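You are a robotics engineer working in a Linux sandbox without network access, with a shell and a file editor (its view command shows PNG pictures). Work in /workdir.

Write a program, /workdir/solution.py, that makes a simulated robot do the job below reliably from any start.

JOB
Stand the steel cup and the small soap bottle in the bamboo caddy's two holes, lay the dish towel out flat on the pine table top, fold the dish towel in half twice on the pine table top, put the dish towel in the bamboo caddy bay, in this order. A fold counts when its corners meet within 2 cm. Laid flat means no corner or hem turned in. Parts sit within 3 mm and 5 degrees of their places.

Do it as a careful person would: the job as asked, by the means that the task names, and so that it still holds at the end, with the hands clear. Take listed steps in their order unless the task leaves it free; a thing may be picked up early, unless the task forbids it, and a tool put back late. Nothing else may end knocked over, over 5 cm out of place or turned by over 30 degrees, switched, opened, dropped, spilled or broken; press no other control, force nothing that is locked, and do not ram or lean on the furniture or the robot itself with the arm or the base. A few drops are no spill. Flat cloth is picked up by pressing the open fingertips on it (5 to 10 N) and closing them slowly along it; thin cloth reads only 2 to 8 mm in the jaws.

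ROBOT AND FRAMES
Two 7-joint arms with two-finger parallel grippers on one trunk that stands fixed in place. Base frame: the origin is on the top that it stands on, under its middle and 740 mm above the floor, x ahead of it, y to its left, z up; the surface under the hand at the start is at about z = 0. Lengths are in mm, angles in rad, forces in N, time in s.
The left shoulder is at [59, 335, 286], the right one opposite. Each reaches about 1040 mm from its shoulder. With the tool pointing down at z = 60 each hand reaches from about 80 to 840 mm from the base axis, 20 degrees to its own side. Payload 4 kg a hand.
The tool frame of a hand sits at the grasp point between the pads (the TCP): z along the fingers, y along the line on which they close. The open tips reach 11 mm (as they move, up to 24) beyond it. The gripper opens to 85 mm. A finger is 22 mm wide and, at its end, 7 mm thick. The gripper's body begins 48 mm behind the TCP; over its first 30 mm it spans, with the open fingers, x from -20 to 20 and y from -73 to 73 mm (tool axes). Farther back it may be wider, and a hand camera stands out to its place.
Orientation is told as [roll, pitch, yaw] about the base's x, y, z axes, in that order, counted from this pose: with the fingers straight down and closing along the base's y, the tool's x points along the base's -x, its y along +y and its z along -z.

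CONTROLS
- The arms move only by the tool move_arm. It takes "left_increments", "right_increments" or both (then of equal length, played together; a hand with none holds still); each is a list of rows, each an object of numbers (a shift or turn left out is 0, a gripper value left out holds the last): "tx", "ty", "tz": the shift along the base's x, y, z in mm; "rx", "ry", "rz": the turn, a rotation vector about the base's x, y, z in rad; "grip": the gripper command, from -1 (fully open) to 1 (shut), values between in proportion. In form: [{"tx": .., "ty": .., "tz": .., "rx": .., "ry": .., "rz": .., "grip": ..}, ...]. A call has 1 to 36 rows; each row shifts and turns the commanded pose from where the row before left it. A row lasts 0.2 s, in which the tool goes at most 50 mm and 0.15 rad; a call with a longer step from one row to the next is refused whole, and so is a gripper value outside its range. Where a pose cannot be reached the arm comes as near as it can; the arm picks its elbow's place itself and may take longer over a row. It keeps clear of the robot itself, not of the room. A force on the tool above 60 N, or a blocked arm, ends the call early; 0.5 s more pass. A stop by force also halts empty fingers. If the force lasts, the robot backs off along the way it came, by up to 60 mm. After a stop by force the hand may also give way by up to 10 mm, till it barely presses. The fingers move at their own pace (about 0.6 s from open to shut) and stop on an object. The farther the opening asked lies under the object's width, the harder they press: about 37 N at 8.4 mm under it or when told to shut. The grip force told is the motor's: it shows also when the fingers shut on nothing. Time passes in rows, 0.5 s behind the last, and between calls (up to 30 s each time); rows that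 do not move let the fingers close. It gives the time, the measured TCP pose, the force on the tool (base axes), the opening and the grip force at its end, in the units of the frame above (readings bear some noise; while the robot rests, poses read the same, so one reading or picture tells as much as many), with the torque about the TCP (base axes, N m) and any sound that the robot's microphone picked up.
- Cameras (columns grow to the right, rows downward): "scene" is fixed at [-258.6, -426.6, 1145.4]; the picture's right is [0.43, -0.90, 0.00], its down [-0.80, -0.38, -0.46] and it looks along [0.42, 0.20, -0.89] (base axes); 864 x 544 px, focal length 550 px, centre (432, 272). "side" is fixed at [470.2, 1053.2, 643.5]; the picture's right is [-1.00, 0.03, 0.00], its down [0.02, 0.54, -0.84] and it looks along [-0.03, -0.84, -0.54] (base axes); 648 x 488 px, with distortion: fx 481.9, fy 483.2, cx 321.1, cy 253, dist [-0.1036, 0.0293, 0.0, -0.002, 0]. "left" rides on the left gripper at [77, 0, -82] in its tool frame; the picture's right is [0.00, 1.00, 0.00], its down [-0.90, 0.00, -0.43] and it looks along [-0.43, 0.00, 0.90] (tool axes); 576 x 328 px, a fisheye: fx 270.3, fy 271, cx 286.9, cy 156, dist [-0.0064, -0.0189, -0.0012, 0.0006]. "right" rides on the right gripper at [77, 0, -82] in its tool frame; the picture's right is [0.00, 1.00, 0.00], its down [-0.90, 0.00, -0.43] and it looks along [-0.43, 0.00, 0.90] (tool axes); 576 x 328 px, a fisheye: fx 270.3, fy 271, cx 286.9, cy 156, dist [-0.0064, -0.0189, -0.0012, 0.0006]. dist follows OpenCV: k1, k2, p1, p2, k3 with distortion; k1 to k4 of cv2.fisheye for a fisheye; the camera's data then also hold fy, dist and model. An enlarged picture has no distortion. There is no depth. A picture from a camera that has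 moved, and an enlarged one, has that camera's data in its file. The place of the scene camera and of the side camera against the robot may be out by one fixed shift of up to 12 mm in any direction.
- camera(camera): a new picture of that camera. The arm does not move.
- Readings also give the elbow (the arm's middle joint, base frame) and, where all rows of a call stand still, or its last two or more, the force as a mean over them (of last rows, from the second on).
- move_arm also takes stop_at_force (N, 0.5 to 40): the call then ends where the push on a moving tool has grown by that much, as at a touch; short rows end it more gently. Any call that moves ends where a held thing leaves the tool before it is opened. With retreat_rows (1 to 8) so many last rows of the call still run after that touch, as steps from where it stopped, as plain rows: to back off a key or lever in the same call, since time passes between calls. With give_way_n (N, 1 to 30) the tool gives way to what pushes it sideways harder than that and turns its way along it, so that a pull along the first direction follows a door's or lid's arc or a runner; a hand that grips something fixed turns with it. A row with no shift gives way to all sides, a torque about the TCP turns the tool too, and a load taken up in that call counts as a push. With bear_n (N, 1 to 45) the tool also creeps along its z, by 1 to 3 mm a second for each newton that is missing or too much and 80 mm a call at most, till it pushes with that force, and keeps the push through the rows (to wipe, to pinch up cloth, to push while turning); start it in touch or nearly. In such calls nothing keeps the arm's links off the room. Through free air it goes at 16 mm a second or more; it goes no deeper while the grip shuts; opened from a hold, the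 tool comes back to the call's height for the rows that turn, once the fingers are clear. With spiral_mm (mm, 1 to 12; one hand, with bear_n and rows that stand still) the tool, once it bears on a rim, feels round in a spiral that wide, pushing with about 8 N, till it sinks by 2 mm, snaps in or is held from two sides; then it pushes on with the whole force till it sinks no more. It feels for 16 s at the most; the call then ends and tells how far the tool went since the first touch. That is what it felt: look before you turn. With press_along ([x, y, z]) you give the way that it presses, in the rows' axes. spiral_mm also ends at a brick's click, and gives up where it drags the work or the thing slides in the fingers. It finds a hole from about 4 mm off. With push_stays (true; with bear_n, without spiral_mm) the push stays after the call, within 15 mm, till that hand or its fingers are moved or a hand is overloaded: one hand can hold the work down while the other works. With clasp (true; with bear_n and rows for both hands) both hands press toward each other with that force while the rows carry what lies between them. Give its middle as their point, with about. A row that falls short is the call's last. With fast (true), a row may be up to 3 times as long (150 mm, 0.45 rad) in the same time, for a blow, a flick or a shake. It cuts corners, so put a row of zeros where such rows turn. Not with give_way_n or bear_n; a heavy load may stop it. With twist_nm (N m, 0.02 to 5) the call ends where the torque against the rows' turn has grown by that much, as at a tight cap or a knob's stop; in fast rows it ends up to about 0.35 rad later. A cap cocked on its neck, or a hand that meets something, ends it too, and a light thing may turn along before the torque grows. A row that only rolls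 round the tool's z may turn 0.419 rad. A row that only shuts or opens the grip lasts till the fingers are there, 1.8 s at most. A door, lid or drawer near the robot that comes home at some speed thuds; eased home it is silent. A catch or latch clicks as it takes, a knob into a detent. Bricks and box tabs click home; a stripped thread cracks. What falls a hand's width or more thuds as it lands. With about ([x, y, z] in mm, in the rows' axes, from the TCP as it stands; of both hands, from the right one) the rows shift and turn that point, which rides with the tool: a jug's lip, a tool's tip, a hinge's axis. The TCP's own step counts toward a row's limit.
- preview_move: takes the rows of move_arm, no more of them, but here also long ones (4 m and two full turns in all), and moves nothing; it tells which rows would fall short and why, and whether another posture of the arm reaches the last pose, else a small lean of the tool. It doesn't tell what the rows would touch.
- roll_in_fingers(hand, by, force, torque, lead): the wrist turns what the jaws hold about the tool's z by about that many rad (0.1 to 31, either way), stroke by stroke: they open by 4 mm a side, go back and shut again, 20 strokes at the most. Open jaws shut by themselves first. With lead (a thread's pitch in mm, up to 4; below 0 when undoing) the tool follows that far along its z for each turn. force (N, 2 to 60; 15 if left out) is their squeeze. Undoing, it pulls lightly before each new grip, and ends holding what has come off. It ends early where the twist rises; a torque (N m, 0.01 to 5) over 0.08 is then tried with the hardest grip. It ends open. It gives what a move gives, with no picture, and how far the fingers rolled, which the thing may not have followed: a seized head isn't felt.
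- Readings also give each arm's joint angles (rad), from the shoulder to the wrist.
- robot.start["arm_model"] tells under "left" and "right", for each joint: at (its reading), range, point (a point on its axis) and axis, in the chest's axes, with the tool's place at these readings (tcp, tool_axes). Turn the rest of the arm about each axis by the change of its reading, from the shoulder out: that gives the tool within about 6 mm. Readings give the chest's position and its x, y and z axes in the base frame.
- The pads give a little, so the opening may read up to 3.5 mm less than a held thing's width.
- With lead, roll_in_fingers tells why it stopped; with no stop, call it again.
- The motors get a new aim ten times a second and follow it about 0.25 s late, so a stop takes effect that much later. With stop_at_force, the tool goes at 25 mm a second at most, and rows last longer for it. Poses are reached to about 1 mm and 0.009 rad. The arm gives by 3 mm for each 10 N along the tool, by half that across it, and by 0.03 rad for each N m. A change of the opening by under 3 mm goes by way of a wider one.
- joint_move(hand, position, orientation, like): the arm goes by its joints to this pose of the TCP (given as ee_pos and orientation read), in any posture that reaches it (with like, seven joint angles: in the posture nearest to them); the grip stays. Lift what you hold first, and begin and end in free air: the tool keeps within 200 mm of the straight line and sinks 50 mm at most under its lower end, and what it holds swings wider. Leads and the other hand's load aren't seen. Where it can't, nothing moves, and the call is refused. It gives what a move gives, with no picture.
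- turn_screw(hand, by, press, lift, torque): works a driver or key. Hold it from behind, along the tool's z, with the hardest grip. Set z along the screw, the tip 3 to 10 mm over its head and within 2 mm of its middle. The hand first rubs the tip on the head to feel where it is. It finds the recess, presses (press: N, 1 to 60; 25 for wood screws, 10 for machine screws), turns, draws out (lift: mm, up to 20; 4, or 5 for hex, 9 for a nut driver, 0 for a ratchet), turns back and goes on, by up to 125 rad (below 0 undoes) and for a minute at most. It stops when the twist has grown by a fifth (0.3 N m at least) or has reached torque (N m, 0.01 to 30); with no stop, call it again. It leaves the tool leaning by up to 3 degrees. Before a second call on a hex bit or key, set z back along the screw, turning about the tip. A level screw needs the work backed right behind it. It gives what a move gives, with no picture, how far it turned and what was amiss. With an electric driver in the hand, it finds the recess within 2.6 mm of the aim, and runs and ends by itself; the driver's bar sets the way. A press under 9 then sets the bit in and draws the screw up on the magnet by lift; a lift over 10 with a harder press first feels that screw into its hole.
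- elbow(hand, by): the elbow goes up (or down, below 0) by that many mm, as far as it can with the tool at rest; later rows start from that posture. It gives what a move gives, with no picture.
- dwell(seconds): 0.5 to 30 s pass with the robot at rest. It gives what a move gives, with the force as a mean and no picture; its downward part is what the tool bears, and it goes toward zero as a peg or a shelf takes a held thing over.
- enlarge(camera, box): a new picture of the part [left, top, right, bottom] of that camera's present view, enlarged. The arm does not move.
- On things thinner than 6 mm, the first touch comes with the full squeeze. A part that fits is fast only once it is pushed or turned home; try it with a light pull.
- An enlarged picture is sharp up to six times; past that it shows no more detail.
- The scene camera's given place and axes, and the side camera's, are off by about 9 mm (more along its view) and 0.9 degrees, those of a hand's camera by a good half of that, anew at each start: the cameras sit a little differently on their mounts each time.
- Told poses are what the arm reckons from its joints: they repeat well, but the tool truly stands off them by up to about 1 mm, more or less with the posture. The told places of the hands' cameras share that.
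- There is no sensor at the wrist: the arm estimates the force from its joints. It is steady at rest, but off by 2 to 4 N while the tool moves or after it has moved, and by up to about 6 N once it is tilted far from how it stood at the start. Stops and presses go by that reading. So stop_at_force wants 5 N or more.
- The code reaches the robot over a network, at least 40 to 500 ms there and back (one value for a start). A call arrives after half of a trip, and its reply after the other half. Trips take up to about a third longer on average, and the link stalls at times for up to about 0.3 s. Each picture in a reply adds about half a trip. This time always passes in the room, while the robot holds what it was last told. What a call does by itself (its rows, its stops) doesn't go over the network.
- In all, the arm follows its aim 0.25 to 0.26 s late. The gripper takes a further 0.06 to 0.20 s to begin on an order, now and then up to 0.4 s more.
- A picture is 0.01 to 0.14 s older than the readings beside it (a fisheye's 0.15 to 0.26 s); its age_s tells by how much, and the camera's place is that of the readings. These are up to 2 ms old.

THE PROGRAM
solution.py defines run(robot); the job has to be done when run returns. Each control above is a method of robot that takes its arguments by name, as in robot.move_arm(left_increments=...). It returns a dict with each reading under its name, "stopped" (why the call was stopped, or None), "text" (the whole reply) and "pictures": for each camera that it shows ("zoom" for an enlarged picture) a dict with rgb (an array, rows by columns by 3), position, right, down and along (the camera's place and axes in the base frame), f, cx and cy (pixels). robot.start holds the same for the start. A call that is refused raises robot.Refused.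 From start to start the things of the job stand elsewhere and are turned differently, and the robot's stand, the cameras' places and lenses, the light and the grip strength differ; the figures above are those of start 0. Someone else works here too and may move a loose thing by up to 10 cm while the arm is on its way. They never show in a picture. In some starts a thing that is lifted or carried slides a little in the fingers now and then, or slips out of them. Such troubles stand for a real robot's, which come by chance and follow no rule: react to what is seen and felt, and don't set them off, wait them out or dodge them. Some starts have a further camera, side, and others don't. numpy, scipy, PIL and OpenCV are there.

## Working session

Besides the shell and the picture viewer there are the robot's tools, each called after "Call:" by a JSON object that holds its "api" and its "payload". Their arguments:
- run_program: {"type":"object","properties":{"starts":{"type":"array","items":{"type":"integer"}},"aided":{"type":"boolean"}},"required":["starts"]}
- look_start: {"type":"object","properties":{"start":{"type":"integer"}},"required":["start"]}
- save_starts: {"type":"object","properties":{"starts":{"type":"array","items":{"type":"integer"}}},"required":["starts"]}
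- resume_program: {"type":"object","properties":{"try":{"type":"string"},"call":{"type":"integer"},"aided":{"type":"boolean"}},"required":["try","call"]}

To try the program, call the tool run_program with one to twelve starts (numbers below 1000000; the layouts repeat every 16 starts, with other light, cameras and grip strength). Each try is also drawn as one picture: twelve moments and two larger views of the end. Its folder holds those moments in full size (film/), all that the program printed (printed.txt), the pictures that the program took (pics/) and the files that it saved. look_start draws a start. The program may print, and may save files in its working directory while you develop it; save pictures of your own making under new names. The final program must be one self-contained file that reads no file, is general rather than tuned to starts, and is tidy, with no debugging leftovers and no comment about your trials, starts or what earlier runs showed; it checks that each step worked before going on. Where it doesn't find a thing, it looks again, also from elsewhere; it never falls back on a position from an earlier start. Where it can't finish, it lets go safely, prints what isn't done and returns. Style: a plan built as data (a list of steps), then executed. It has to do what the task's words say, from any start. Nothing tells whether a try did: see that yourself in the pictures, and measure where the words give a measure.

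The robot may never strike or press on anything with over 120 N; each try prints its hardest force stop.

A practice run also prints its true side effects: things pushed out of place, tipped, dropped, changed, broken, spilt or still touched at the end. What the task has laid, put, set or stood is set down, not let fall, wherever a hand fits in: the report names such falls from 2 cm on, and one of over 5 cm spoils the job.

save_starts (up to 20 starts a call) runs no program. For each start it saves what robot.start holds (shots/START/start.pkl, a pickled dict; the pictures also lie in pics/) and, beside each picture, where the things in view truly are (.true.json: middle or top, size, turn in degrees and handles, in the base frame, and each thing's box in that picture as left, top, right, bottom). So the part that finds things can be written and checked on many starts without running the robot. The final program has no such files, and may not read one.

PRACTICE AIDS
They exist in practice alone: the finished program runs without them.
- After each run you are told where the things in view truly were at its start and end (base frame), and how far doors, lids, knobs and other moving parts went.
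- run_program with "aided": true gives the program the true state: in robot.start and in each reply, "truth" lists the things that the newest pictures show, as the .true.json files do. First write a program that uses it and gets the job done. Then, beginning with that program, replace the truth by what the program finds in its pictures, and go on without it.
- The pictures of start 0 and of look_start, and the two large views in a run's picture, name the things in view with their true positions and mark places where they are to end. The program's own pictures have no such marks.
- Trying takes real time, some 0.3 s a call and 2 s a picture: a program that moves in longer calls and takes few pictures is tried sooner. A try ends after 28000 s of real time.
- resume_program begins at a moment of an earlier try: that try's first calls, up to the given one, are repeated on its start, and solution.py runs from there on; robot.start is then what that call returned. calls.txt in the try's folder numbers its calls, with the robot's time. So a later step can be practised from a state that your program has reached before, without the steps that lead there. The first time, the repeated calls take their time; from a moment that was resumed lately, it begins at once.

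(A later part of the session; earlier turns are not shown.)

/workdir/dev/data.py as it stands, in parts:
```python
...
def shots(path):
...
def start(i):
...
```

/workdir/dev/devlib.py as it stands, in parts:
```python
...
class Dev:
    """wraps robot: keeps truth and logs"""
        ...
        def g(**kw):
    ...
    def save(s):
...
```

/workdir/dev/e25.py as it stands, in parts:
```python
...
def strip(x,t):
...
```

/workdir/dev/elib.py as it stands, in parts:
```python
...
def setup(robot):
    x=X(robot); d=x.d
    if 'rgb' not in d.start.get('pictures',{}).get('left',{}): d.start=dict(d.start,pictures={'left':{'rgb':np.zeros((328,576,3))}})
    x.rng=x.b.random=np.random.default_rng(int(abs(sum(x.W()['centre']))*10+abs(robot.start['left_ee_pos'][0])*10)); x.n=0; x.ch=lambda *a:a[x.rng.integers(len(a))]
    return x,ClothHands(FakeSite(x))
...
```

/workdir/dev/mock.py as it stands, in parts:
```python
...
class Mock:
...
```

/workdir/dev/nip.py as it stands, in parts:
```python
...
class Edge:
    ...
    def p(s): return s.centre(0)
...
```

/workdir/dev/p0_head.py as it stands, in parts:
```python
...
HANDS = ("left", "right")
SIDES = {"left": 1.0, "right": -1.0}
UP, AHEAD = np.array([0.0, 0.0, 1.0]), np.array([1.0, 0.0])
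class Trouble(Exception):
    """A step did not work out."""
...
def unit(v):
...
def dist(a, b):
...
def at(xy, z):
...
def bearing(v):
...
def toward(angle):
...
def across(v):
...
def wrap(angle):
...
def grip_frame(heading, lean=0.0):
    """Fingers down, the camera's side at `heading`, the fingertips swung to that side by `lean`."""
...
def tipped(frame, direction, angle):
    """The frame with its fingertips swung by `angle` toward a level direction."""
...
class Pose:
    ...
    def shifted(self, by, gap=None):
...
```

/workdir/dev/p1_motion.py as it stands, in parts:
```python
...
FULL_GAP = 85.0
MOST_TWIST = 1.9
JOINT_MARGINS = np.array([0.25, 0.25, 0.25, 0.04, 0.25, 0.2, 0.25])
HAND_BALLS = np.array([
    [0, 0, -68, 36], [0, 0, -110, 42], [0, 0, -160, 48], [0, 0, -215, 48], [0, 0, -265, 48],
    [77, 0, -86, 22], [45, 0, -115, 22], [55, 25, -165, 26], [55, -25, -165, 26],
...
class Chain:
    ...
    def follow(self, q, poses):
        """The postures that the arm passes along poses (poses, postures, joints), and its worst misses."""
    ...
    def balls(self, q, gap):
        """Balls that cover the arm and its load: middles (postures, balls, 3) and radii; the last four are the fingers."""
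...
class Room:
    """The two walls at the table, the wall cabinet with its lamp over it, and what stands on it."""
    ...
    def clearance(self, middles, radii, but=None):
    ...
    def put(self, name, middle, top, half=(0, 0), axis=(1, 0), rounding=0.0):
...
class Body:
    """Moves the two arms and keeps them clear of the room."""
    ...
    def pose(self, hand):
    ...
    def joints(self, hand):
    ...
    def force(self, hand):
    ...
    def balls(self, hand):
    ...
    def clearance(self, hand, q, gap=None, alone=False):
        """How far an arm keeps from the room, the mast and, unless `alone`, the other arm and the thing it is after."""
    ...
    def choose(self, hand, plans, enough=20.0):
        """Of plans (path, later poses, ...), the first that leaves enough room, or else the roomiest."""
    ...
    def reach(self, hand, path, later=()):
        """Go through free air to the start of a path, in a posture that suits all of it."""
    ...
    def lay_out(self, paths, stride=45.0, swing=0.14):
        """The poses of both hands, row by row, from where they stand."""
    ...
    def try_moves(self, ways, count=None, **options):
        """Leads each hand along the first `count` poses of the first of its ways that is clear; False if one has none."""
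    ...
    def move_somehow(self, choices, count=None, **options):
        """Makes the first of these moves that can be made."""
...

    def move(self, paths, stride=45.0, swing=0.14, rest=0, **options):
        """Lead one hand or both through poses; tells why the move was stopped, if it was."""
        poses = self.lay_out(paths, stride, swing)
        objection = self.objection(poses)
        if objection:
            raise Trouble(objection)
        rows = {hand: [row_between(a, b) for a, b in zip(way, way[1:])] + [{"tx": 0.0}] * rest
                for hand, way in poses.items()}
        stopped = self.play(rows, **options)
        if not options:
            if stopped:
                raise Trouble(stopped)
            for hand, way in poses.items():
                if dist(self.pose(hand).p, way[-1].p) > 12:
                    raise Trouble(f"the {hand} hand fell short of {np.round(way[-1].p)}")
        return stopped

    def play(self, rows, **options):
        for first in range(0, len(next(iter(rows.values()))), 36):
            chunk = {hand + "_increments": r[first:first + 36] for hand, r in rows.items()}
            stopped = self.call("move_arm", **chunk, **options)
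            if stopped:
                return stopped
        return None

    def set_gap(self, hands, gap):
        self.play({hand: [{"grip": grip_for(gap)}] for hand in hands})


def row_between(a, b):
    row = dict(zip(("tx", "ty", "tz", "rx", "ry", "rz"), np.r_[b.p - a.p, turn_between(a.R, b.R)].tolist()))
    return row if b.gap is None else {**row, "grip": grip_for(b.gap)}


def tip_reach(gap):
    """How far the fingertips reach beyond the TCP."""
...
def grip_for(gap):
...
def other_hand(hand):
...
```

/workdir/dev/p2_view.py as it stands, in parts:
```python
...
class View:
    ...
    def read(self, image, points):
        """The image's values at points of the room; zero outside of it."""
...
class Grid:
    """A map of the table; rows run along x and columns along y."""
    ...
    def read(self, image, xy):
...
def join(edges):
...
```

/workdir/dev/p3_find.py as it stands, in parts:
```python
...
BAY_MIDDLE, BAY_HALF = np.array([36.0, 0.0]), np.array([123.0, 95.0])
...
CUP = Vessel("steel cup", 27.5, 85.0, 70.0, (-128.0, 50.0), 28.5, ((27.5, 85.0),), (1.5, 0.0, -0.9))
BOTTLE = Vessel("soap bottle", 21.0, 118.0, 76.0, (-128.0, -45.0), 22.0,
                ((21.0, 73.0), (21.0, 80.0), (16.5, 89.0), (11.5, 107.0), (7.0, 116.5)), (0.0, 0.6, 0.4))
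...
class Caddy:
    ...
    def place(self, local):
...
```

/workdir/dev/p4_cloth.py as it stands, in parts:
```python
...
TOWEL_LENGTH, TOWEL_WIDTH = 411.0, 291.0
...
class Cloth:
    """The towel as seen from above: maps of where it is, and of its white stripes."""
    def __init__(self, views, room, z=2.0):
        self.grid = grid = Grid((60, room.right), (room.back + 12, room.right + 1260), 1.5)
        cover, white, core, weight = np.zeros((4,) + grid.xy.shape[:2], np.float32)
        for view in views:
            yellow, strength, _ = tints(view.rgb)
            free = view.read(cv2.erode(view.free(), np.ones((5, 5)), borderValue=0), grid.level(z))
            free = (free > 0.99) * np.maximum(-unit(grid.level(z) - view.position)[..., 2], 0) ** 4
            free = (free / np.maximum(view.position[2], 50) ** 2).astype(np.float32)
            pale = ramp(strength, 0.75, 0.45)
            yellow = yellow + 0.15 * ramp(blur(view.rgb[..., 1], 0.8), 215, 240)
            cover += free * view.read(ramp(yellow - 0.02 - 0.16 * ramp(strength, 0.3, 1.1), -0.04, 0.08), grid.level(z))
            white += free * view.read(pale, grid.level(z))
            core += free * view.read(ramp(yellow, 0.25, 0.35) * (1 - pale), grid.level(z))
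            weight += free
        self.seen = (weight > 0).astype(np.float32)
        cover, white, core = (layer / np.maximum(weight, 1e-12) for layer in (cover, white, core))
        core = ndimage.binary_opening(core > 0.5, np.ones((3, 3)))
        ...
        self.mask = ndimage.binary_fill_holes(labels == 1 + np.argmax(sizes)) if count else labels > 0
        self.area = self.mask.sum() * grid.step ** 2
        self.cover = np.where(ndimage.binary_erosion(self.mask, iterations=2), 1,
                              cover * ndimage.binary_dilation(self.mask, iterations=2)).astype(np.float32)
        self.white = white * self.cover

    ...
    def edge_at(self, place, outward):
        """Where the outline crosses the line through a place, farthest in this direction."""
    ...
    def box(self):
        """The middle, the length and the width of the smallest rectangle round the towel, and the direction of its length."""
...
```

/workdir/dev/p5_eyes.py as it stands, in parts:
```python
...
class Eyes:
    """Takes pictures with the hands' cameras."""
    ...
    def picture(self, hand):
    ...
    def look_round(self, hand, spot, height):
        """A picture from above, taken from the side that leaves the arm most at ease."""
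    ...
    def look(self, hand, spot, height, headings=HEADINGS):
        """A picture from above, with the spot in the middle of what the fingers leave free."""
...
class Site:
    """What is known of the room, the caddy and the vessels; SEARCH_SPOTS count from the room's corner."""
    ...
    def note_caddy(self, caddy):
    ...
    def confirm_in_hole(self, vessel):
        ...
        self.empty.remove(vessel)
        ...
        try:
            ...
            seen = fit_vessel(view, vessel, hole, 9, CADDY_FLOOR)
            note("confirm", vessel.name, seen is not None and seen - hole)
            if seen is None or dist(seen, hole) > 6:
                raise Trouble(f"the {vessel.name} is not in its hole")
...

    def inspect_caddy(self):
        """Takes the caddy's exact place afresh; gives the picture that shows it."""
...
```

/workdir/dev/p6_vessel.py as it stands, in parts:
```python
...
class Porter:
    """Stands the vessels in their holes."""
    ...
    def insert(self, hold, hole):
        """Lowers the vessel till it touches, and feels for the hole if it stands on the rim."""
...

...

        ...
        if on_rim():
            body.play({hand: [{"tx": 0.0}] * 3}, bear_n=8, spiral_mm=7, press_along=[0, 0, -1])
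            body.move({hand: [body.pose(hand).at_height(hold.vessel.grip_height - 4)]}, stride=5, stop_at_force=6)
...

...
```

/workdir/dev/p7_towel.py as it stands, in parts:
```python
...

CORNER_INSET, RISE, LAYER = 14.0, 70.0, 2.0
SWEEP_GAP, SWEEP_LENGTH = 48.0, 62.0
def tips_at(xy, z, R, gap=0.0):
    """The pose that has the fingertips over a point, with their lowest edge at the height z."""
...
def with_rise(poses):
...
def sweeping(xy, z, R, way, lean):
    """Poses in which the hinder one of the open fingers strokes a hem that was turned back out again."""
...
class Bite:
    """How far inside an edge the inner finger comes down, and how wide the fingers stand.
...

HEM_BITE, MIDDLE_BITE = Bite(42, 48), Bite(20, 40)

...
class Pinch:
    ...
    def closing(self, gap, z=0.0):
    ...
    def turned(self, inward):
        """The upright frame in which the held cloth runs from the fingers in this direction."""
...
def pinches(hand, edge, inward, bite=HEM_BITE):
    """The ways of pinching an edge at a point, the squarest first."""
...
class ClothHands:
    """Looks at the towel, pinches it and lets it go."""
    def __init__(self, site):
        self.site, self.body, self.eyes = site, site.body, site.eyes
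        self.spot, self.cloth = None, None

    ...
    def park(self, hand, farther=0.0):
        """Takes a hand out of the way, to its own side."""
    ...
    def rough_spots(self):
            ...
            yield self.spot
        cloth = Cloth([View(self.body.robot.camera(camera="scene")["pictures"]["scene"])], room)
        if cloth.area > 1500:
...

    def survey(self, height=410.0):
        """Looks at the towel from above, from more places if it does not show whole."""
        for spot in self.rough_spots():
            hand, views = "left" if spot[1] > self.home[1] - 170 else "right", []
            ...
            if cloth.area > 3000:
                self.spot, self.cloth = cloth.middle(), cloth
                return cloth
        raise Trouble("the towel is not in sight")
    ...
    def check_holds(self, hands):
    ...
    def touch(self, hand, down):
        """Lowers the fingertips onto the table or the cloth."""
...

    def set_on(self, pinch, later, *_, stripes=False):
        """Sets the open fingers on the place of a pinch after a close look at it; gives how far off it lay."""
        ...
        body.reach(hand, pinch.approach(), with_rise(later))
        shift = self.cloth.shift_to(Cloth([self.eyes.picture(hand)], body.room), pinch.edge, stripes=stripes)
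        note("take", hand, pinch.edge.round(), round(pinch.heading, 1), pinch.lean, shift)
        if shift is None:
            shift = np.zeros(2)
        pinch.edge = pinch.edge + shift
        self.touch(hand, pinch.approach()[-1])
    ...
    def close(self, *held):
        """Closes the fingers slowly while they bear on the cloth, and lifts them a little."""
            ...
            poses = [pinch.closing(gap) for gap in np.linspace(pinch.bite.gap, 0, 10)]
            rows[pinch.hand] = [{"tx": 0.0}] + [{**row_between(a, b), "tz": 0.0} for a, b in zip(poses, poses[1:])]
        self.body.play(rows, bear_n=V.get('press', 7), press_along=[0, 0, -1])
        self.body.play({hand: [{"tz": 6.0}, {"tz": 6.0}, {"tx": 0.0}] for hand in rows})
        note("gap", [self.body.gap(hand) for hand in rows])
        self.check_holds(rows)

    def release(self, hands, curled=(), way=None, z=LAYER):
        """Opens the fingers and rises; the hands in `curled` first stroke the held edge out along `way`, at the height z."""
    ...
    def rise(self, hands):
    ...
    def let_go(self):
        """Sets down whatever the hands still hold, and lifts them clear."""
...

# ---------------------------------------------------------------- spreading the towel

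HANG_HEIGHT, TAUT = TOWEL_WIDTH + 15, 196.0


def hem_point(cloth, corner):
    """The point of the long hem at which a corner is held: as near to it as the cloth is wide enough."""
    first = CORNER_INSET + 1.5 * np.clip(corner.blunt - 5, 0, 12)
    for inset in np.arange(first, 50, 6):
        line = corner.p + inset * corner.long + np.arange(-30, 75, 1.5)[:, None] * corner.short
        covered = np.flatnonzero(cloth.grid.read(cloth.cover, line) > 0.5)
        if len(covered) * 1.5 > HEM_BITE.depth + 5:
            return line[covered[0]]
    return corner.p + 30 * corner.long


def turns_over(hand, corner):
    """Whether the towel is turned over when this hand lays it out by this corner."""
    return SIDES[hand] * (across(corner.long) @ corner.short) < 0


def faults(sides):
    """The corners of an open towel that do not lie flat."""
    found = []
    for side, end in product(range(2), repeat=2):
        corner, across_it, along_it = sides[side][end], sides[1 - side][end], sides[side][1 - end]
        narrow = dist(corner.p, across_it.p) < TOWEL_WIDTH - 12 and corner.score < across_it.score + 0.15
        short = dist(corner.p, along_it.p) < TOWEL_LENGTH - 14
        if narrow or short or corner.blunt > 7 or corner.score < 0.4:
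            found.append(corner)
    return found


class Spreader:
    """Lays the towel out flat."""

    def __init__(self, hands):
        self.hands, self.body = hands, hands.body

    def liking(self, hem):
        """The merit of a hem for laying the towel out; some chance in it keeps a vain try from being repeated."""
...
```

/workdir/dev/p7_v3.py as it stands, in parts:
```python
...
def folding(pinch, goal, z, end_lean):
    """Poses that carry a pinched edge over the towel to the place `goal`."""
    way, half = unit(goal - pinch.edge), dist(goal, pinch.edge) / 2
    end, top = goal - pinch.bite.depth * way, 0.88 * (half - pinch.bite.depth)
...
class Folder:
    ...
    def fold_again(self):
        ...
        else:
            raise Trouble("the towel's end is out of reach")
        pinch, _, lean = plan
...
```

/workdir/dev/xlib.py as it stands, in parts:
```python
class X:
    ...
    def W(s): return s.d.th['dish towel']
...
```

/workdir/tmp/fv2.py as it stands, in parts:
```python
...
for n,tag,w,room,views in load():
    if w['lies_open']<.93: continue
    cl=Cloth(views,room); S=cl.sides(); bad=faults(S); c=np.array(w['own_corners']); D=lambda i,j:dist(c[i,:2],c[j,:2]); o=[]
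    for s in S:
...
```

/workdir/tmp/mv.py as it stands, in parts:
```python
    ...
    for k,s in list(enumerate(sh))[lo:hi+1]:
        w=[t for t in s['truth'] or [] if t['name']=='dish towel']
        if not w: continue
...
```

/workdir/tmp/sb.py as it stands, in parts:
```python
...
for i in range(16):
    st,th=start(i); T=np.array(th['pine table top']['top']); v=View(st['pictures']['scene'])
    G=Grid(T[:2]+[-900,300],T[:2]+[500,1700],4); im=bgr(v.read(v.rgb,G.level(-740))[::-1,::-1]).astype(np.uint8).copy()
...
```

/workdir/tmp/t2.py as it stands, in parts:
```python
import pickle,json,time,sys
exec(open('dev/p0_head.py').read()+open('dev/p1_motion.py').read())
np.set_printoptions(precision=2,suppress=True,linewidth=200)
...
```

```bash
cd /workdir; python3 - <<'EOF'
import re
s=open('dev/p1_motion.py').read()
old=s[s.index("    def move(self, paths, stride=45.0"):s.index("    def play(self, rows, **options):")]
new='''    def move(self, paths, stride=45.0, swing=0.14, rest=0, **options):
        """Lead one hand or both through poses; with options, tells why the move was stopped, if it was.

        Where an elbow has little room, the way is checked anew every few rows from where the arm has put it.
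        """
        poses = self.lay_out(paths, stride, swing)
        while True:
            objection = self.objection(poses)
            if objection:
                raise Trouble(objection)
            count = len(next(iter(poses.values()))) - 1
            last = bool(options) or count <= CAREFUL_ROWS + 2 or not any(map(self.cramped, poses.items()))
            count = count if last else CAREFUL_ROWS
            stopped = self.play({hand: [row_between(a, b) for a, b in zip(way[:count], way[1:])] + [STILL] * rest * last
                                 for hand, way in poses.items()}, **options)
            if options:
                return stopped
            if stopped:
                raise Trouble(stopped)
            for hand, way in poses.items():
                if dist(self.pose(hand).p, way[count].p) > 12:
                    raise Trouble(f"the {hand} hand fell short of {np.round(way[count].p)}")
            if last:
                return None
            poses = {hand: way[count:] for hand, way in poses.items()}

    def cramped(self, way):
        """Whether an arm's elbow comes near to the room, or its wrist so straight that the elbow's way is in doubt."""
        hand, poses = way
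        trail = self.chains[hand].follow(self.joints(hand), poses)[0][:, 0]
        middles, radii = self.chains[hand].balls(trail, FULL_GAP)
        free = self.room.clearance(middles[:, :ARM_BALLS + 3], radii[:ARM_BALLS + 3])
        return (free < np.where(np.abs(trail[:, 5]).min() < 0.5, 70, 18)).any()

'''
s=s.replace(old,new).replace("MOST_TWIST = 1.9\n","MOST_TWIST = 1.9\nARM_BALLS, CAREFUL_ROWS = 8, 7\nSTILL = {\"tx\": 0.0}\n").replace("radii[:ARM_BALLS + 3])","radii[:ARM_BALLS])").replace("middles[:, :ARM_BALLS + 3]","middles[:, :ARM_BALLS]")
open('dev/p1_motion.py','w').write(s)
s=open('dev/p6_vessel.py').read().replace('[{"tx": 0.0}] * 3','[STILL] * 3'); open('dev/p6_vessel.py','w').write(s)
s=open('dev/p5_eyes.py').read().replace('seen is not None and seen - hole)\n','seen is not None and seen - hole)  # dev\n'); open('dev/p5_eyes.py','w').write(s)

s=open('dev/p7_towel.py').read()
s=s.replace("CORNER_INSET, RISE, LAYER = 14.0, 70.0, 2.0","CORNER_INSET, RISE, LAYER = 38.0, 70.0, 2.0")
s=s.replace("HEM_BITE, MIDDLE_BITE = Bite(42, 48), Bite(20, 40)","HEM_BITE, TOP_BITE = Bite(42, 48), Bite(52, 44)")
s=s.replace('[{"tx": 0.0}] + [{**row','[STILL] + [{**row').replace('{"tz": 6.0}, {"tx": 0.0}]','{"tz": 6.0}, STILL]').replace("V.get('press', 7)","7")
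s=s.replace('''pinch.lean, shift)
        if shift is None:
            shift = np.zeros(2)
''','''pinch.lean, shift)  # dev
        if shift is None:
            raise Trouble("the towel has moved")
''').replace('for hand in rows])\n        self.check','for hand in rows])  # dev\n        self.check').replace(", *_, stripes=False):",", *_):").replace(", pinch.edge, stripes=stripes)",", pinch.edge)")
s=s[:s.index("# ---------------------------------------------------------------- spreading the towel")]
s+='''# ---------------------------------------------------------------- spreading the towel

HANG_HEIGHT, TAUT, PULL = TOWEL_WIDTH + 15, 190.0, 400.0
MOST_ROUNDS, FUSSY_LAYS = 24, 5


def hem_point(cloth, corner):
    """The point of the long hem at which a corner is held."""
    line = corner.p + CORNER_INSET * corner.long + np.arange(-30, 75, 1.5)[:, None] * corner.short
    return line[np.argmax(cloth.grid.read(cloth.cover, line) > 0.5)]


def turns_over(hand, corner):
    """Whether the towel is turned over when this hand lays it out by this corner."""
    return SIDES[hand] * (across(corner.long) @ corner.short) < 0


def flaw(cloth):
    """How far the towel is from lying flat; below 1 no corner or hem is turned in."""
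    sides = cloth.sides()
    corners = [*sides[0], *sides[1]]
    return max((1 - cloth.share) / 0.03,
               (TOWEL_WIDTH - min(dist(a.p, b.p) for a, b in zip(*sides))) / 10,
               (TOWEL_LENGTH - min(dist(a.p, b.p) for a, b in sides)) / 14,
               max(corner.blunt for corner in corners) / 8,
               (0.85 - min(corner.score for corner in corners)) / 0.3)


class Spreader:
    """Lays the towel out flat."""

    def __init__(self, hands):
        self.hands, self.body, self.flips = hands, hands.body, 0

    def lies_flat(self):
        """Whether the towel lies flat at its place; after many lays a corner with a set crease is let pass."""
        cloth = self.hands.survey()
        in_place = dist(cloth.middle(), self.hands.home + [TOWEL_WIDTH / 2, 0]) < 60 and abs(cloth.box()[3][0]) < 0.15
        return in_place and flaw(cloth) < 1 + 0.3 * np.clip(self.flips - FUSSY_LAYS + 1, 0, 3)

    def spread(self):
        hands, laid, self.flips = self.hands, False, 0
        for _ in range(MOST_ROUNDS):
            cloth = hands.survey()
            watch("spread", cloth)  # dev
            if self.lies_flat():
                return
            if cloth.share > 0.8:
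                hems = cloth.sides()[::-1 if laid else 1]
                self.flips += laid
            else:
                hems = [ends for _, ends in sorted(cloth.hems() if cloth.share > 0.32 else [], key=self.liking)[:-4:-1]]
            bite = TOP_BITE if is_strip(cloth) and self.body.random.random() < 0.8 else HEM_BITE
            try:
                laid = False
                laid = any(self.lay(ends, bite) for ends in (cloth.sides() if bite is TOP_BITE else hems))
                if not laid:
                    self.pull(cloth)
            except Trouble as trouble:
                note("TROUBLE", trouble)  # dev
                hands.let_go()
        raise Trouble("the towel does not lie flat")

    def liking(self, hem):
        """The merit of a hem for laying the towel out; some chance in it keeps a vain try from being repeated."""
        merit, ends = hem
        return merit - 0.4 * sum(turns_over(*pair) for pair in zip(HANDS, ends)) + 0.5 * self.body.random.random()

    def pull(self, cloth):
        """Draws a tip at the side of a heap across the table, which opens the heap."""
        hands, middle, home, outline = self.hands, cloth.middle(), self.hands.home, cloth.outline()
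        chance = self.body.random
        side = "right" if middle[1] > home[1] + 60 else "left"
        way = unit(home + [160, 380 if side == "left" else -200] - middle)
        goal = middle + min(PULL, (middle[1] - home[1] + 200) / abs(way[1]) if side == "right" else np.inf) * way
        length = unit(np.subtract(*max(combinations(outline[::12], 2), key=lambda ends: dist(*ends))))
        aside = unit(2 * np.copysign(1, across(length) @ way) * across(length) + way)
        tips = sorted(cloth.tips(), key=lambda tip: 40 * chance.random() - tip.p @ aside - 60 * tip.score)
        holds = [(hem_point(cloth, tip), tip.short) for tip in tips if (tip.p - middle) @ aside > 15]
        holds.insert(min(len(holds), chance.integers(3)), (outline[np.argmax(outline @ aside)], -aside))
        holds.append((outline[np.argmax(outline @ way)], -way))
        bite = Bite(chance.uniform(42, 52), 54)

        def plans(hand, hold):
            for pinch in pinches(hand, *hold, bite):
                frame = pinch.turned(pinch.inward - way)
                yield pinch, [pinch.closing(0, 40), tips_at((pinch.middle() + goal) / 2, 90, frame),
                              tips_at(goal - 40 * way, 40, frame), tips_at(goal, 8, frame)]

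        for hold, hand in product(holds, (side, other_hand(side))):
            hands.park(other_hand(hand), 170 * (side == "right"))
            plan = hands.plan(hand, plans(hand, hold))
            if plan:
                break
        else:
            raise Trouble("no side of the towel is in reach")
        note("pull", hand, goal.round())  # dev
        hands.set_on(*plan)
        hands.close(plan[0])
        self.body.move({hand: plan[1]}, stride=25)
        hands.release([hand])
        hands.spot = goal - 200 * way

    def laying(self, hand, heading, half, leans):
        """Poses that hang the towel before the wall, draw it toward the robot onto the table and sweep its hem out."""
        end, y = self.hands.home + [HEM_BITE.depth, SIDES[hand] * half]
        far, (high, low, last) = min(end + TOWEL_WIDTH + 60, self.body.room.back - 32), leans
        marks = ((far - 30, HANG_HEIGHT + 10, high), (far, HANG_HEIGHT - 20, high), (end + 50, 25, low + 0.2), (end, 8, low))
        poses = [tips_at((x, y), z, tipped(grip_frame(heading), AHEAD, angle)) for x, z, angle in marks]
        return poses + sweeping(np.array([end, y]), LAYER, poses[-1].R, -AHEAD, last)

    def layings(self, hand, heading, half):
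        for low, last, high in product((0.0, -0.15, -0.3), (0.0, 0.2), (1.05, 0.85, 1.2)):
            yield with_rise(self.laying(hand, heading, half, (high, low, last)))

    def plan_hang(self, hand, corner, half, over, bite):
        """A pinch at a corner, the poses after it and the heading at which to hold the hem; None if out of reach."""
        def plans():
            for pinch in pinches(hand, hem_point(self.hands.cloth, corner), corner.short, bite):
                heading = -SIDES[hand] * np.pi / 2 * np.sign(toward(pinch.heading) @ corner.long)
                lifted = tips_at(over + [0, SIDES[hand] * half], HANG_HEIGHT, tipped(grip_frame(heading), AHEAD, 0.9))
                for leans in ((1.05, 0.0, 0.0), (1.05, -0.15, 0.2)):
                    yield pinch, [pinch.closing(0, 50), lifted, *self.laying(hand, heading, 170, leans)], heading

        return self.hands.plan(hand, plans())

    def pinch_hem(self, ends, half, bite):
        """Pinches two tips; gives each hand's plan, or None if the tips are out of reach."""
        hands, cloth = self.hands, self.hands.cloth
        hands.park("left")
        at_wall = np.array([self.body.room.back - 70, hands.home[1]])
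        trailing = np.minimum(2 * cloth.middle() - (ends[0].p + ends[1].p) / 2, [at_wall[0], np.inf])
        for share in (0.9, 0.6, 0.3, 0.0):
            over = at_wall + share * (trailing - at_wall)
            plans = {hand: self.plan_hang(hand, corner, half, over, bite) for hand, corner in zip(HANDS, ends)}
            if all(plans.values()):
                break
        else:
            return None
        hands.set_on(*plans["left"])
        plans["right"] = self.plan_hang("right", ends[1], half, over, bite)
        if not plans["right"]:
            hands.rise(["left"])
            return None
        hands.set_on(*plans["right"])
        hands.close(*(plan[0] for plan in plans.values()))
        return plans

    def lay(self, ends, bite):
        """Lifts the towel by two tips, draws the hem between them taut and lays it out; False if they are out of reach."""
        hands, body = self.hands, self.body
        points = [hem_point(hands.cloth, corner) for corner in ends]
        half = min(dist(*points) / 2 - 12, 155)
        plans = points[0][1] - points[1][1] > 120 and self.pinch_hem(ends, half, bite)
        if not plans:
            return False
        note("lay", [hand for hand, corner in zip(HANDS, ends) if turns_over(hand, corner)], bite.depth)  # dev
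        for lifts in (2, 1):
            ways = {hand: [[*plan[1][:lifts], *way] for way in self.layings(hand, plan[2], half)] for hand, plan in plans.items()}
            if body.try_moves(ways, lifts + 1, stride=30):
                break
        else:
            raise Trouble("the arms have no room to lift the towel")
        body.move({hand: [body.pose(hand).shifted([0, SIDES[hand] * (TAUT - half), 0])] for hand in HANDS},
                  stride=4, stop_at_force=5.5)
        hands.check_holds(HANDS)
        half = (hands.tips("left")[1] - hands.tips("right")[1]) / 2 - 3
        note("taut", round(2 * half + 6))  # dev
        body.move_somehow([{hand: (way[1:] for way in self.layings(hand, plan[2], half)) for hand, plan in plans.items()}],
                          3, stride=20)
        hands.release(HANDS, [hand for hand, corner in zip(HANDS, ends) if turns_over(hand, corner)], -AHEAD, 2.5)
        hands.spot = hands.home + [TOWEL_WIDTH / 2, 0]
        return True
'''
s=s.replace('''        """Looks at the towel from above, from more places if it does not show whole."""
''','''        """Looks at the towel from above, from more places if it does not show whole, unless it was just looked at."""
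        if self.seen_from is self.body.state:
            return self.cloth
''').replace("self.spot, self.cloth = cloth.middle(), cloth\n","self.spot, self.cloth, self.seen_from = cloth.middle(), cloth, self.body.state\n").replace("self.spot, self.cloth = None, None","self.spot, self.cloth, self.seen_from = None, None, None")
open('dev/p7_towel.py','w').write(s)
s=open('dev/p4_cloth.py').read().replace("        self.area = self.mask.sum() * grid.step ** 2\n","        self.area = self.mask.sum() * grid.step ** 2\n        self.share = self.area / (TOWEL_LENGTH * TOWEL_WIDTH)\n"); open('dev/p4_cloth.py','w').write(s)
EOF
cat > dev/p8_fold.py <<'EOF'
# ---------------------------------------------------------------- folding the towel

END_BITE = Bite(50, 58, 3, 1)


def fills(cloth, length, width, slack):
    """Whether the towel's outline is a rectangle of about this size."""
    sides = cloth.box()[1:3]
    return np.abs(np.subtract(sides, (length, width))).max() < slack and cloth.area > 0.85 * length * width


def is_strip(cloth):
    return fills(cloth, TOWEL_LENGTH + 8, TOWEL_WIDTH / 2 + 8, 28)


def is_packet(cloth):
    return fills(cloth, TOWEL_LENGTH / 2 + 8, TOWEL_WIDTH / 2 + 8, 24)


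def square_to(a, b, side):
    """The direction square to the line between two corners that points to this side."""
    normal = across(unit(b.p - a.p))
    return normal * np.sign(normal @ side)


def folding(pinch, goal, outward, z, end_lean):
    """Poses that carry a pinched edge over and lay it on an edge that faces `outward`."""
    way, half = unit(goal - pinch.edge), dist(goal, pinch.edge) / 2
    end, top = goal - pinch.bite.depth * outward, 0.88 * (half - pinch.bite.depth)
    marks = ((pinch.middle() + 8 * way, 22, 0), (goal - half * way, top, 0.5), (end - 45 * way, z + 50, 0.9),
             (end - 14 * way, z + 20, 1), (end, z, 1))
    return [tips_at(xy, height, tipped(pinch.turned(share * outward + (1 - share) * pinch.inward), way, share * end_lean))
            for xy, height, share in marks]


class Folder:
    """Folds the far hem onto the near one, and then the right end onto the left one."""

    def __init__(self, hands):
        self.hands, self.body = hands, hands.body

    def found_again(self, hand, goal, shift):
        """Where the goal of a fold lies now that the cloth has been drawn at; `shift` is what is expected."""
        hands = self.hands
        seen = hands.cloth.shift_to(Cloth([hands.eyes.picture(hand)], self.body.room), goal, 90, 30)
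        watch("mid", hand, seen, shift)  # dev
        return goal + (shift if seen is None or not seen.any() else seen)

    def once(self):
        hands, body = self.hands, self.body
        near, far = hands.survey().sides()
        inward, outward = square_to(*far, -AHEAD), square_to(*near, -AHEAD)
        goals = {hand: corner.p + CORNER_INSET * corner.long - V["short1"] * outward for hand, corner in zip(HANDS, near)}

        def ways(hand, corner):
            for pinch, lean in product(pinches(hand, corner.p + CORNER_INSET * corner.long, inward), (0.0, 0.2)):
                path = folding(pinch, goals[hand], outward, 10, lean)
                yield pinch, [*path, *sweeping(goals[hand] - pinch.bite.depth * outward, 4.5, path[-1].R, outward, lean)], lean

        hands.park("left")
        plans = {}
        for hand, corner in zip(HANDS, far):
            plans[hand] = hands.plan(hand, ways(hand, corner))
            if not plans[hand]:
                raise Trouble("the far hem is out of reach")
            goals[hand] = goals[hand] + hands.set_on(*plans[hand])
        hands.close(*(plan[0] for plan in plans.values()))
        paths = {hand: folding(pinch, goals[hand], outward, 10, lean) for hand, (pinch, _, lean) in plans.items()}
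        body.move({hand: path[:3] for hand, path in paths.items()}, stride=18, rest=2)
        for hand in HANDS:  # dev
            self.found_again(hand, goals[hand], np.zeros(2))  # dev
        body.move({hand: path[3:] for hand, path in paths.items()}, stride=14, rest=1)
        watch("land1", "left")  # dev
        hands.release(HANDS, HANDS, outward, 4.5)
        hands.spot = hands.home + [TOWEL_WIDTH / 4, 0]

    def twice(self):
        hands, body, hand = self.hands, self.body, "left"
        cloth = hands.survey()
        left, right = zip(*cloth.sides())
        inward, outward = square_to(*right, cloth.middle() - right[0].p), square_to(*left, left[0].p - cloth.middle())
        edge, goal = (cloth.edge_at(fold.p + V["inset2"] * unit(hems.p - fold.p) - 20 * out, out)
                      for (hems, fold), out in ((right, -inward), (left, outward)))
        hands.park(other_hand(hand), 130)
        plan = hands.plan(hand, ((pinch, folding(pinch, goal, outward, 14, lean), lean)
                                 for lean, pinch in product(V["lean2"], pinches(hand, edge, inward, V["bite2"]))))
        if not plan:
            raise Trouble("the towel's end is out of reach")
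        pinch, _, lean = plan
        shift = hands.set_on(*plan)
        hands.close(pinch)
        path = folding(pinch, goal + shift, outward, 14, lean)
        body.move({hand: path[:1]}, rest=1)  # dev
        watch("grip2", hand)  # dev
        body.move({hand: path[:3]}, stride=16, rest=2)
        goal = self.found_again(hand, goal, shift)
        body.move({hand: folding(pinch, goal, outward, 14, lean)[3:]}, stride=14, rest=1)
        watch("land2", hand)  # dev
        body.play({hand: [{"grip": grip_for(gap)} for gap in (12, 25, 40, 50)]})
        here = body.pose(hand)
        body.move({hand: [here.shifted(at(30 * outward, 25)), here.shifted(at(35 * outward, RISE), FULL_GAP)]}, stride=20)
        hands.spot = goal - TOWEL_LENGTH / 4 * outward


# ---------------------------------------------------------------- putting the towel in the bay

SCOOP_SLOPE, SCOOP_GAP, ANCHOR_INSET = 0.6, 40.0, 90.0
INTO_BAY = ((200, 55, SCOOP_SLOPE), (60, 58, 0.8), (-20, 45, 1.05), (-74, 30, 1.2))


def sloping(xy, z, heading, inward, slope, gap=0.0):
    """The pose that has the fingers sloping down in a direction, and the lower one's tip over a point."""
    R = tipped(grip_frame(heading), inward, np.pi / 2 - slope)
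    return tips_at(xy + gap / 2 * np.sin(slope) * inward, z, R, gap)


class Stower:
    """Takes the folded towel by its last fold and draws it over the caddy's rim, so that its layers trail together."""

    def __init__(self, hands):
        self.hands, self.body, self.site = hands, hands.body, hands.site

    def scooping(self, fold, inward, heading):
        return [sloping(fold + depth * inward, z, heading, inward, SCOOP_SLOPE, SCOOP_GAP)
                for depth, z in ((-25, 70), (-15, 0), (V["scoop"], 0))]

    def drawing(self, inward, heading, aside):
        """Poses that take the held fold into the bay, and the open fingers out of it."""
        caddy = self.site.caddy
        back = across(toward(caddy.yaw))
        heading += wrap(bearing(back) - bearing(inward))
        poses = [sloping(caddy.place(BAY_MIDDLE + [aside, v]), z, heading, back, slope) for v, z, slope in INTO_BAY]
        out = poses[-1].shifted(-45 * poses[-1].R[:, 2], 20)
        return [*poses, out, out.shifted(RISE * UP, FULL_GAP)]

    def anchor(self, hand, place, inward):
        """Holds the towel down with the shut fingers."""
        def ways():
            for tilt, heading in product((0.3, 0.15, 0.45), (0.0, 0.6, -0.6, np.pi)):
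                R = tipped(grip_frame(heading), -inward, tilt)
                yield [tips_at(place, 90, R), tips_at(place, 0, R)], ()

        plan = self.body.choose(hand, ways(), 10)
        if not plan:
            raise Trouble("the towel is out of reach")
        self.body.reach(hand, plan[0])
        self.hands.touch(hand, plan[0][1])

    def scoop(self, hand, fold, inward, heading):
        """Slides the lower finger under the fold and closes the upper one on it."""
        body = self.body
        _, down, under = self.scooping(fold, inward, heading)
        self.hands.touch(hand, down)
        lift = (body.pose(hand).p[2] + 0.8 - down.p[2]) * UP
        body.move({hand: [down.shifted(lift), under.shifted(lift)]}, stride=3, rest=1)
        watch("under", hand)  # dev
        body.move({hand: [sloping(fold + V["scoop"] * inward, 3, heading, inward, SCOOP_SLOPE, gap).shifted(lift, gap)
                          for gap in np.linspace(SCOOP_GAP, 0, 7)[1:]]}, rest=3)
        note("scooped", body.gap(hand))  # dev
        self.hands.check_holds([hand])

    def stow(self):
        hands, body, hand = self.hands, self.body, "right"
        hands.park("left")
        self.site.inspect_caddy()
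        cloth = hands.survey()
        middle, _, _, outward = cloth.box()
        fold, inward = cloth.edge_at(middle, outward), -outward
        body.target = "caddy"
        hands.park(hand)
        self.anchor("left", fold + ANCHOR_INSET * inward, inward)
        headings = sorted(wrap(bearing(inward) + np.array([-0.5, 0.5]) * np.pi), key=abs)
        plan = body.choose(hand, ((self.scooping(fold, inward, heading)[:1],
                                   self.scooping(fold, inward, heading)[1:] + self.drawing(inward, heading, aside), heading, aside)
                                  for heading, aside in product(headings, (0, 20, -20))), 8)
        if not plan:
            raise Trouble("the towel's fold is out of reach")
        body.reach(hand, *plan[:2])
        self.scoop(hand, fold, inward, plan[2])
        hands.rise(["left"])
        path = self.drawing(inward, *plan[2:])
        body.move({hand: [body.pose(hand).shifted(at(15 * outward, 20)), *path[:2]]}, stride=12)
        watch("rim", hand)  # dev
        body.move({hand: path[2:-2]}, stride=9, rest=1)
        watch("in", hand)  # dev
        body.play({hand: [{"grip": grip_for(gap)} for gap in (10, 16, 20)]})
        body.move({hand: path[-2:]}, stride=10)
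        body.target, hands.spot = None, self.site.caddy.place(BAY_MIDDLE)
EOF
cat > dev/dv.py <<'EOF'
V=dict(short1=4,inset2=78,lean2=(-.6,-.3,0.),bite2=END_BITE,scoop=30); G={}
def own(): return np.array(G['d'].th['dish towel']['own_corners'])
def pairs():
    c=own(); pair=lambda i,j:round(dist(c[i],c[j])); return f'P {pair(0,1)} {pair(2,3)} ALL {max(pair(i,j) for i,j in combinations(range(4),2))}'
def ALL(): c=own(); return max(dist(c[i],c[j]) for i,j in combinations(range(4),2))
def watch(tag,*a):
    d=G['d']; extra=''
    if a and isinstance(a[0],Cloth): cl=a[0]; extra=f'A{cl.share:.2f} box{np.round(cl.box()[1:3])}'+(f' flaw{flaw(cl):.1f}' if cl.share>.8 else ''); tag='== '+tag
    elif tag=='mid': extra=str(a)
    elif a: G['eyes'].picture(a[0])
    if d.shots: d.shots[-1]['tag']=tag.strip('= ')
    w=d.th.get('dish towel')
    note(tag,f'#{len(d.shots)-1} @{len(d.log)}',int(d.t),*(('|'.join(' '.join(map(str,p)) for p in own().astype(int)),'o',w['lies_open'],'top',int(w['top_z']),pairs()) if w else ()),extra)
def begin(robot):
    d=G['d']=Dev(robot)
    if 'rgb' not in d.start.get('pictures',{}).get('left',{}): d.start=dict(d.start,pictures={'left':{'rgb':np.zeros((328,576,3))}})
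    b=Body(d); G['eyes']=eyes=Eyes(b); b.random=np.random.default_rng(int(abs(robot.start['left_ee_pos'][0])*10+robot.start['pictures']['left']['rgb'].sum()%1000) if 'pictures' in robot.start and 'left' in robot.start['pictures'] else 0)
    G['ch']=lambda *a:a[b.random.integers(len(a))]
    return d,b,Site(b,eyes)
def fake(site):
    d=G['d']; b=site.body
    if 'pine table top' not in d.th or 'dish towel' not in d.th: d.camera(camera='scene')
    T=np.array(d.th['pine table top']['top']); b.room=Room(T[0]+390,T[1]-612); site.empty=[]; site.note_caddy(Caddy(T[:2]+[60,-320],0.))
    for hand,chain in b.chains.items(): b.room.put(hand+' pillar',chain.points[1],chain.points[1,2]+55,rounding=50)
EOF
cat > dev/e29.py <<'EOF'
def nudge(t,P,by,h='left'):
    b=t.body; S=Stower(t); t.park(other_hand(h)); S.anchor(h,P,np.array([0,1.])); f=b.force(h)[2]
    b.move({h:[b.pose(h).shifted(at(by,0))]},stride=3,rest=1); t.rise([h]); note('nudge',by,f)
def run(robot):
    d,b,site=begin(robot); t=ClothHands(site); S,F,W,P=Spreader(t),Folder(t),Stower(t),Porter(site); ch=G['ch']
    def attempt(f,n,*a):
        for k in range(n):
            try: f(*a); return True
            except Trouble as e:
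                note('TROUBLE',f.__name__,e)
                if f.__name__ in('spread','once','twice','stow','nudge'): t.let_go()
    try:
        attempt(site.survey,2)
        for v in (CUP,BOTTLE): attempt(P.stand,3,v)
        t0=d.t; note('vessels',d.t,[v.name for v in site.empty]); _s=t.survey
        def survey(*a):
            if d.t>t0+520: raise TimeoutError
            return _s(*a)
        t.survey=survey
        while True:
            V.update(short1=ch(2,5),inset2=ch(78,90),lean2=ch((-.6,-.3,0.),(-.3,0.)),bite2=ch(Bite(46,54,3,1),Bite(52,60,3,1),Bite(49,57,2,.5)),scoop=ch(22,30)); note(V)
            if not attempt(S.spread,1): break
            if not attempt(F.once,1): continue
            watch('fold1',t.survey()); c=own()
            if max(dist(c[0],c[1]),dist(c[2],c[3]))>32: continue
            if not attempt(F.twice,1): continue
            cl=t.survey(); watch('fold2',cl)
            if not is_packet(cl): continue
            m,_,_,out=cl.box(); attempt(nudge,1,t,m-40*out-[30,0],np.array(ch([0,10.],[0,10.],[8.,0],[-8.,0]))); watch('nudged',t.survey())
            if d.t<t0+200: continue
            if attempt(W.stow,1): watch('stow',t.survey()); print('ALL',round(ALL())); break
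    except (Trouble,TimeoutError) as e: print('TROUBLE',repr(e)); note('END',e)
    finally: d.save()
EOF
cat > dev/b.sh <<'EOF'
#!/bin/bash
cd /workdir; dev/mk.sh p0_head p1_motion p2_view p3_find p4_cloth p5_eyes p6_vessel p7_towel p8_fold devlib dv "$@"
EOF
dev/b.sh e29
cat > tmp/m9.py <<'EOF'
exec(open('/workdir/dev/mock.py').read())
def note(*a): pass
def watch(*a): pass
class Rect(Cloth):
    def __init__(s,room,lo,hi):
        s.grid=g=Grid((60,room.right),(room.back+12,room.right+1260),1.5); s.mask=((g.xy>lo)&(g.xy<hi)).all(-1); s.cover=s.mask.astype(np.float32); s.area=s.mask.sum()*2.25; s.share=s.area/411/291
        s.white=s.cover*(np.abs((g.xy[...,0]-lo[0]-34+29.5)%59-29.5)<7).astype(np.float32); s.seen=np.ones_like(s.cover)
    def shift_to(s,*a,**k): return np.zeros(2)
_C=Cloth
for i in map(int,sys.argv[1:]):
    m=Mock(i); d,b,site=begin(m); fake(site); t=ClothHands(site); H=t.home; Cloth=lambda *a:None; site.inspect_caddy=lambda:site.eyes.look_round('right',site.caddy.place((-110,0)),280); Eyes.picture=lambda s,h:None
    def at_(lo,hi):
        def sv():
            t.cloth=Rect(b.room,H+lo,H+hi); sp=t.cloth.middle(); t.park('right'); t.eyes.look('left',sp,410); return t.cloth
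        t.survey=sv
    print('layout',i,H,end=' ')
    for name,f,lo,hi in (('near',lambda:Spreader(t).lay(t.survey().sides()[0],HEM_BITE),[0,-205],[291,205]),('flip',lambda:Spreader(t).lay(t.survey().sides()[1],HEM_BITE),[0,-205],[291,205]),('once',Folder(t).once,[0,-205],[291,205]),('twice',Folder(t).twice,[0,-205],[148,205]),('stow',Stower(t).stow,[0,0],[148,205])):
        at_(lo,hi); t0=m.t; s0=m.swings
        try: r=f(); print(name,r,round(m.t-t0),m.swings-s0,end=' | ',flush=True)
        except Trouble as e: print(name,'TROUBLE',e,end=' | '); t.let_go()
    print()
EOF
cd tmp; time python3 m9.py 0 1 4 7 9 12 14
```

```text
built
layout 0 [320.   23.5] near True 58 5 | flip True 55 2 | once None 37 0 | twice None 37 2 | stow None 60 4 | 
layout 1 [320.   0.] near True 52 2 | flip True 55 2 | once None 37 0 | twice None 37 2 | stow None 61 4 | 
layout 4 [317.  123.5] near True 53 3 | 
  left merit -27 miss 0.4 room -21 at [532. 295. 131.] ball 3 [264. 402. 647.] slack -27 j4 at [329. 277. 325.] mast 95 other 420 q0 [-0.3  0.8 -0.1  1.4 -0.5  1.1  2.1]
  left merit -27 miss 0.4 room -24 at [297. 294.  24.] ball 3 [269. 271. 646.] slack -27 j4 at [329. 277. 325.] mast 95 other 420 q0 [-0.3  0.8 -0.1  1.4 -0.5  1.1  2.1]
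flip True 77 8 | once None 51 4 | twice None 55 7 | 
  right merit -6 miss 0.0 room -3 at [ 374. -328.   55.] ball 8 [ 374. -353.  118.] slack 100 j4 at [374. -99.  74.] mast 183 other 79 q0 [ 0.9  0.9  0.7  2.1 -1.9  1.4  1.1]
  right merit -6 miss 0.0 room -3 at [ 374. -328.   55.] ball 8 [ 374. -353.  118.] slack 100 j4 at [374. -99.  74.] mast 183 other 79 q0 [ 0.9  0.9  0.7  2.1 -1.9  1.4 -2. ]
stow TROUBLE the towel's fold is out of reach | 
layout 7 [267.   23.5] near True 57 5 | flip TROUBLE the arms have no room to go on | once None 51 4 | twice None 50 5 | stow None 84 11 | 
layout 9 [317.   0.] near True 61 6 | flip True 67 5 | once None 51 4 | twice None 38 2 | stow None 64 5 | 
layout 12 [320.  123.5] near True 70 8 | 
  left merit -25 miss 3.0 room 8 at [561. 293. 107.] ball 3 [301. 421. 619.] slack -25 j4 at [337. 277. 325.] mast 103 other 449 q0 [-0.4  0.8 -0.4  1.5  0.   1.  -1.5]
  left merit -25 miss 0.6 room 5 at [567. 299. 103.] ball 3 [324. 409. 604.] slack -25 j4 at [337. 277. 325.] mast 84 other 461 q0 [-0.3  0.9 -0.2  1.3 -0.1  1.2 -1.1]
flip True 54 2 | once None 40 1 | twice None 39 3 | stow None 60 4 | 
layout 14 [320.   73.5] near True 51 2 | flip True 63 4 | once None 56 5 | twice None 32 0 | stow None 59 4 | 
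real	0m48.112s
user	0m47.428s
sys	0m0.869s
```

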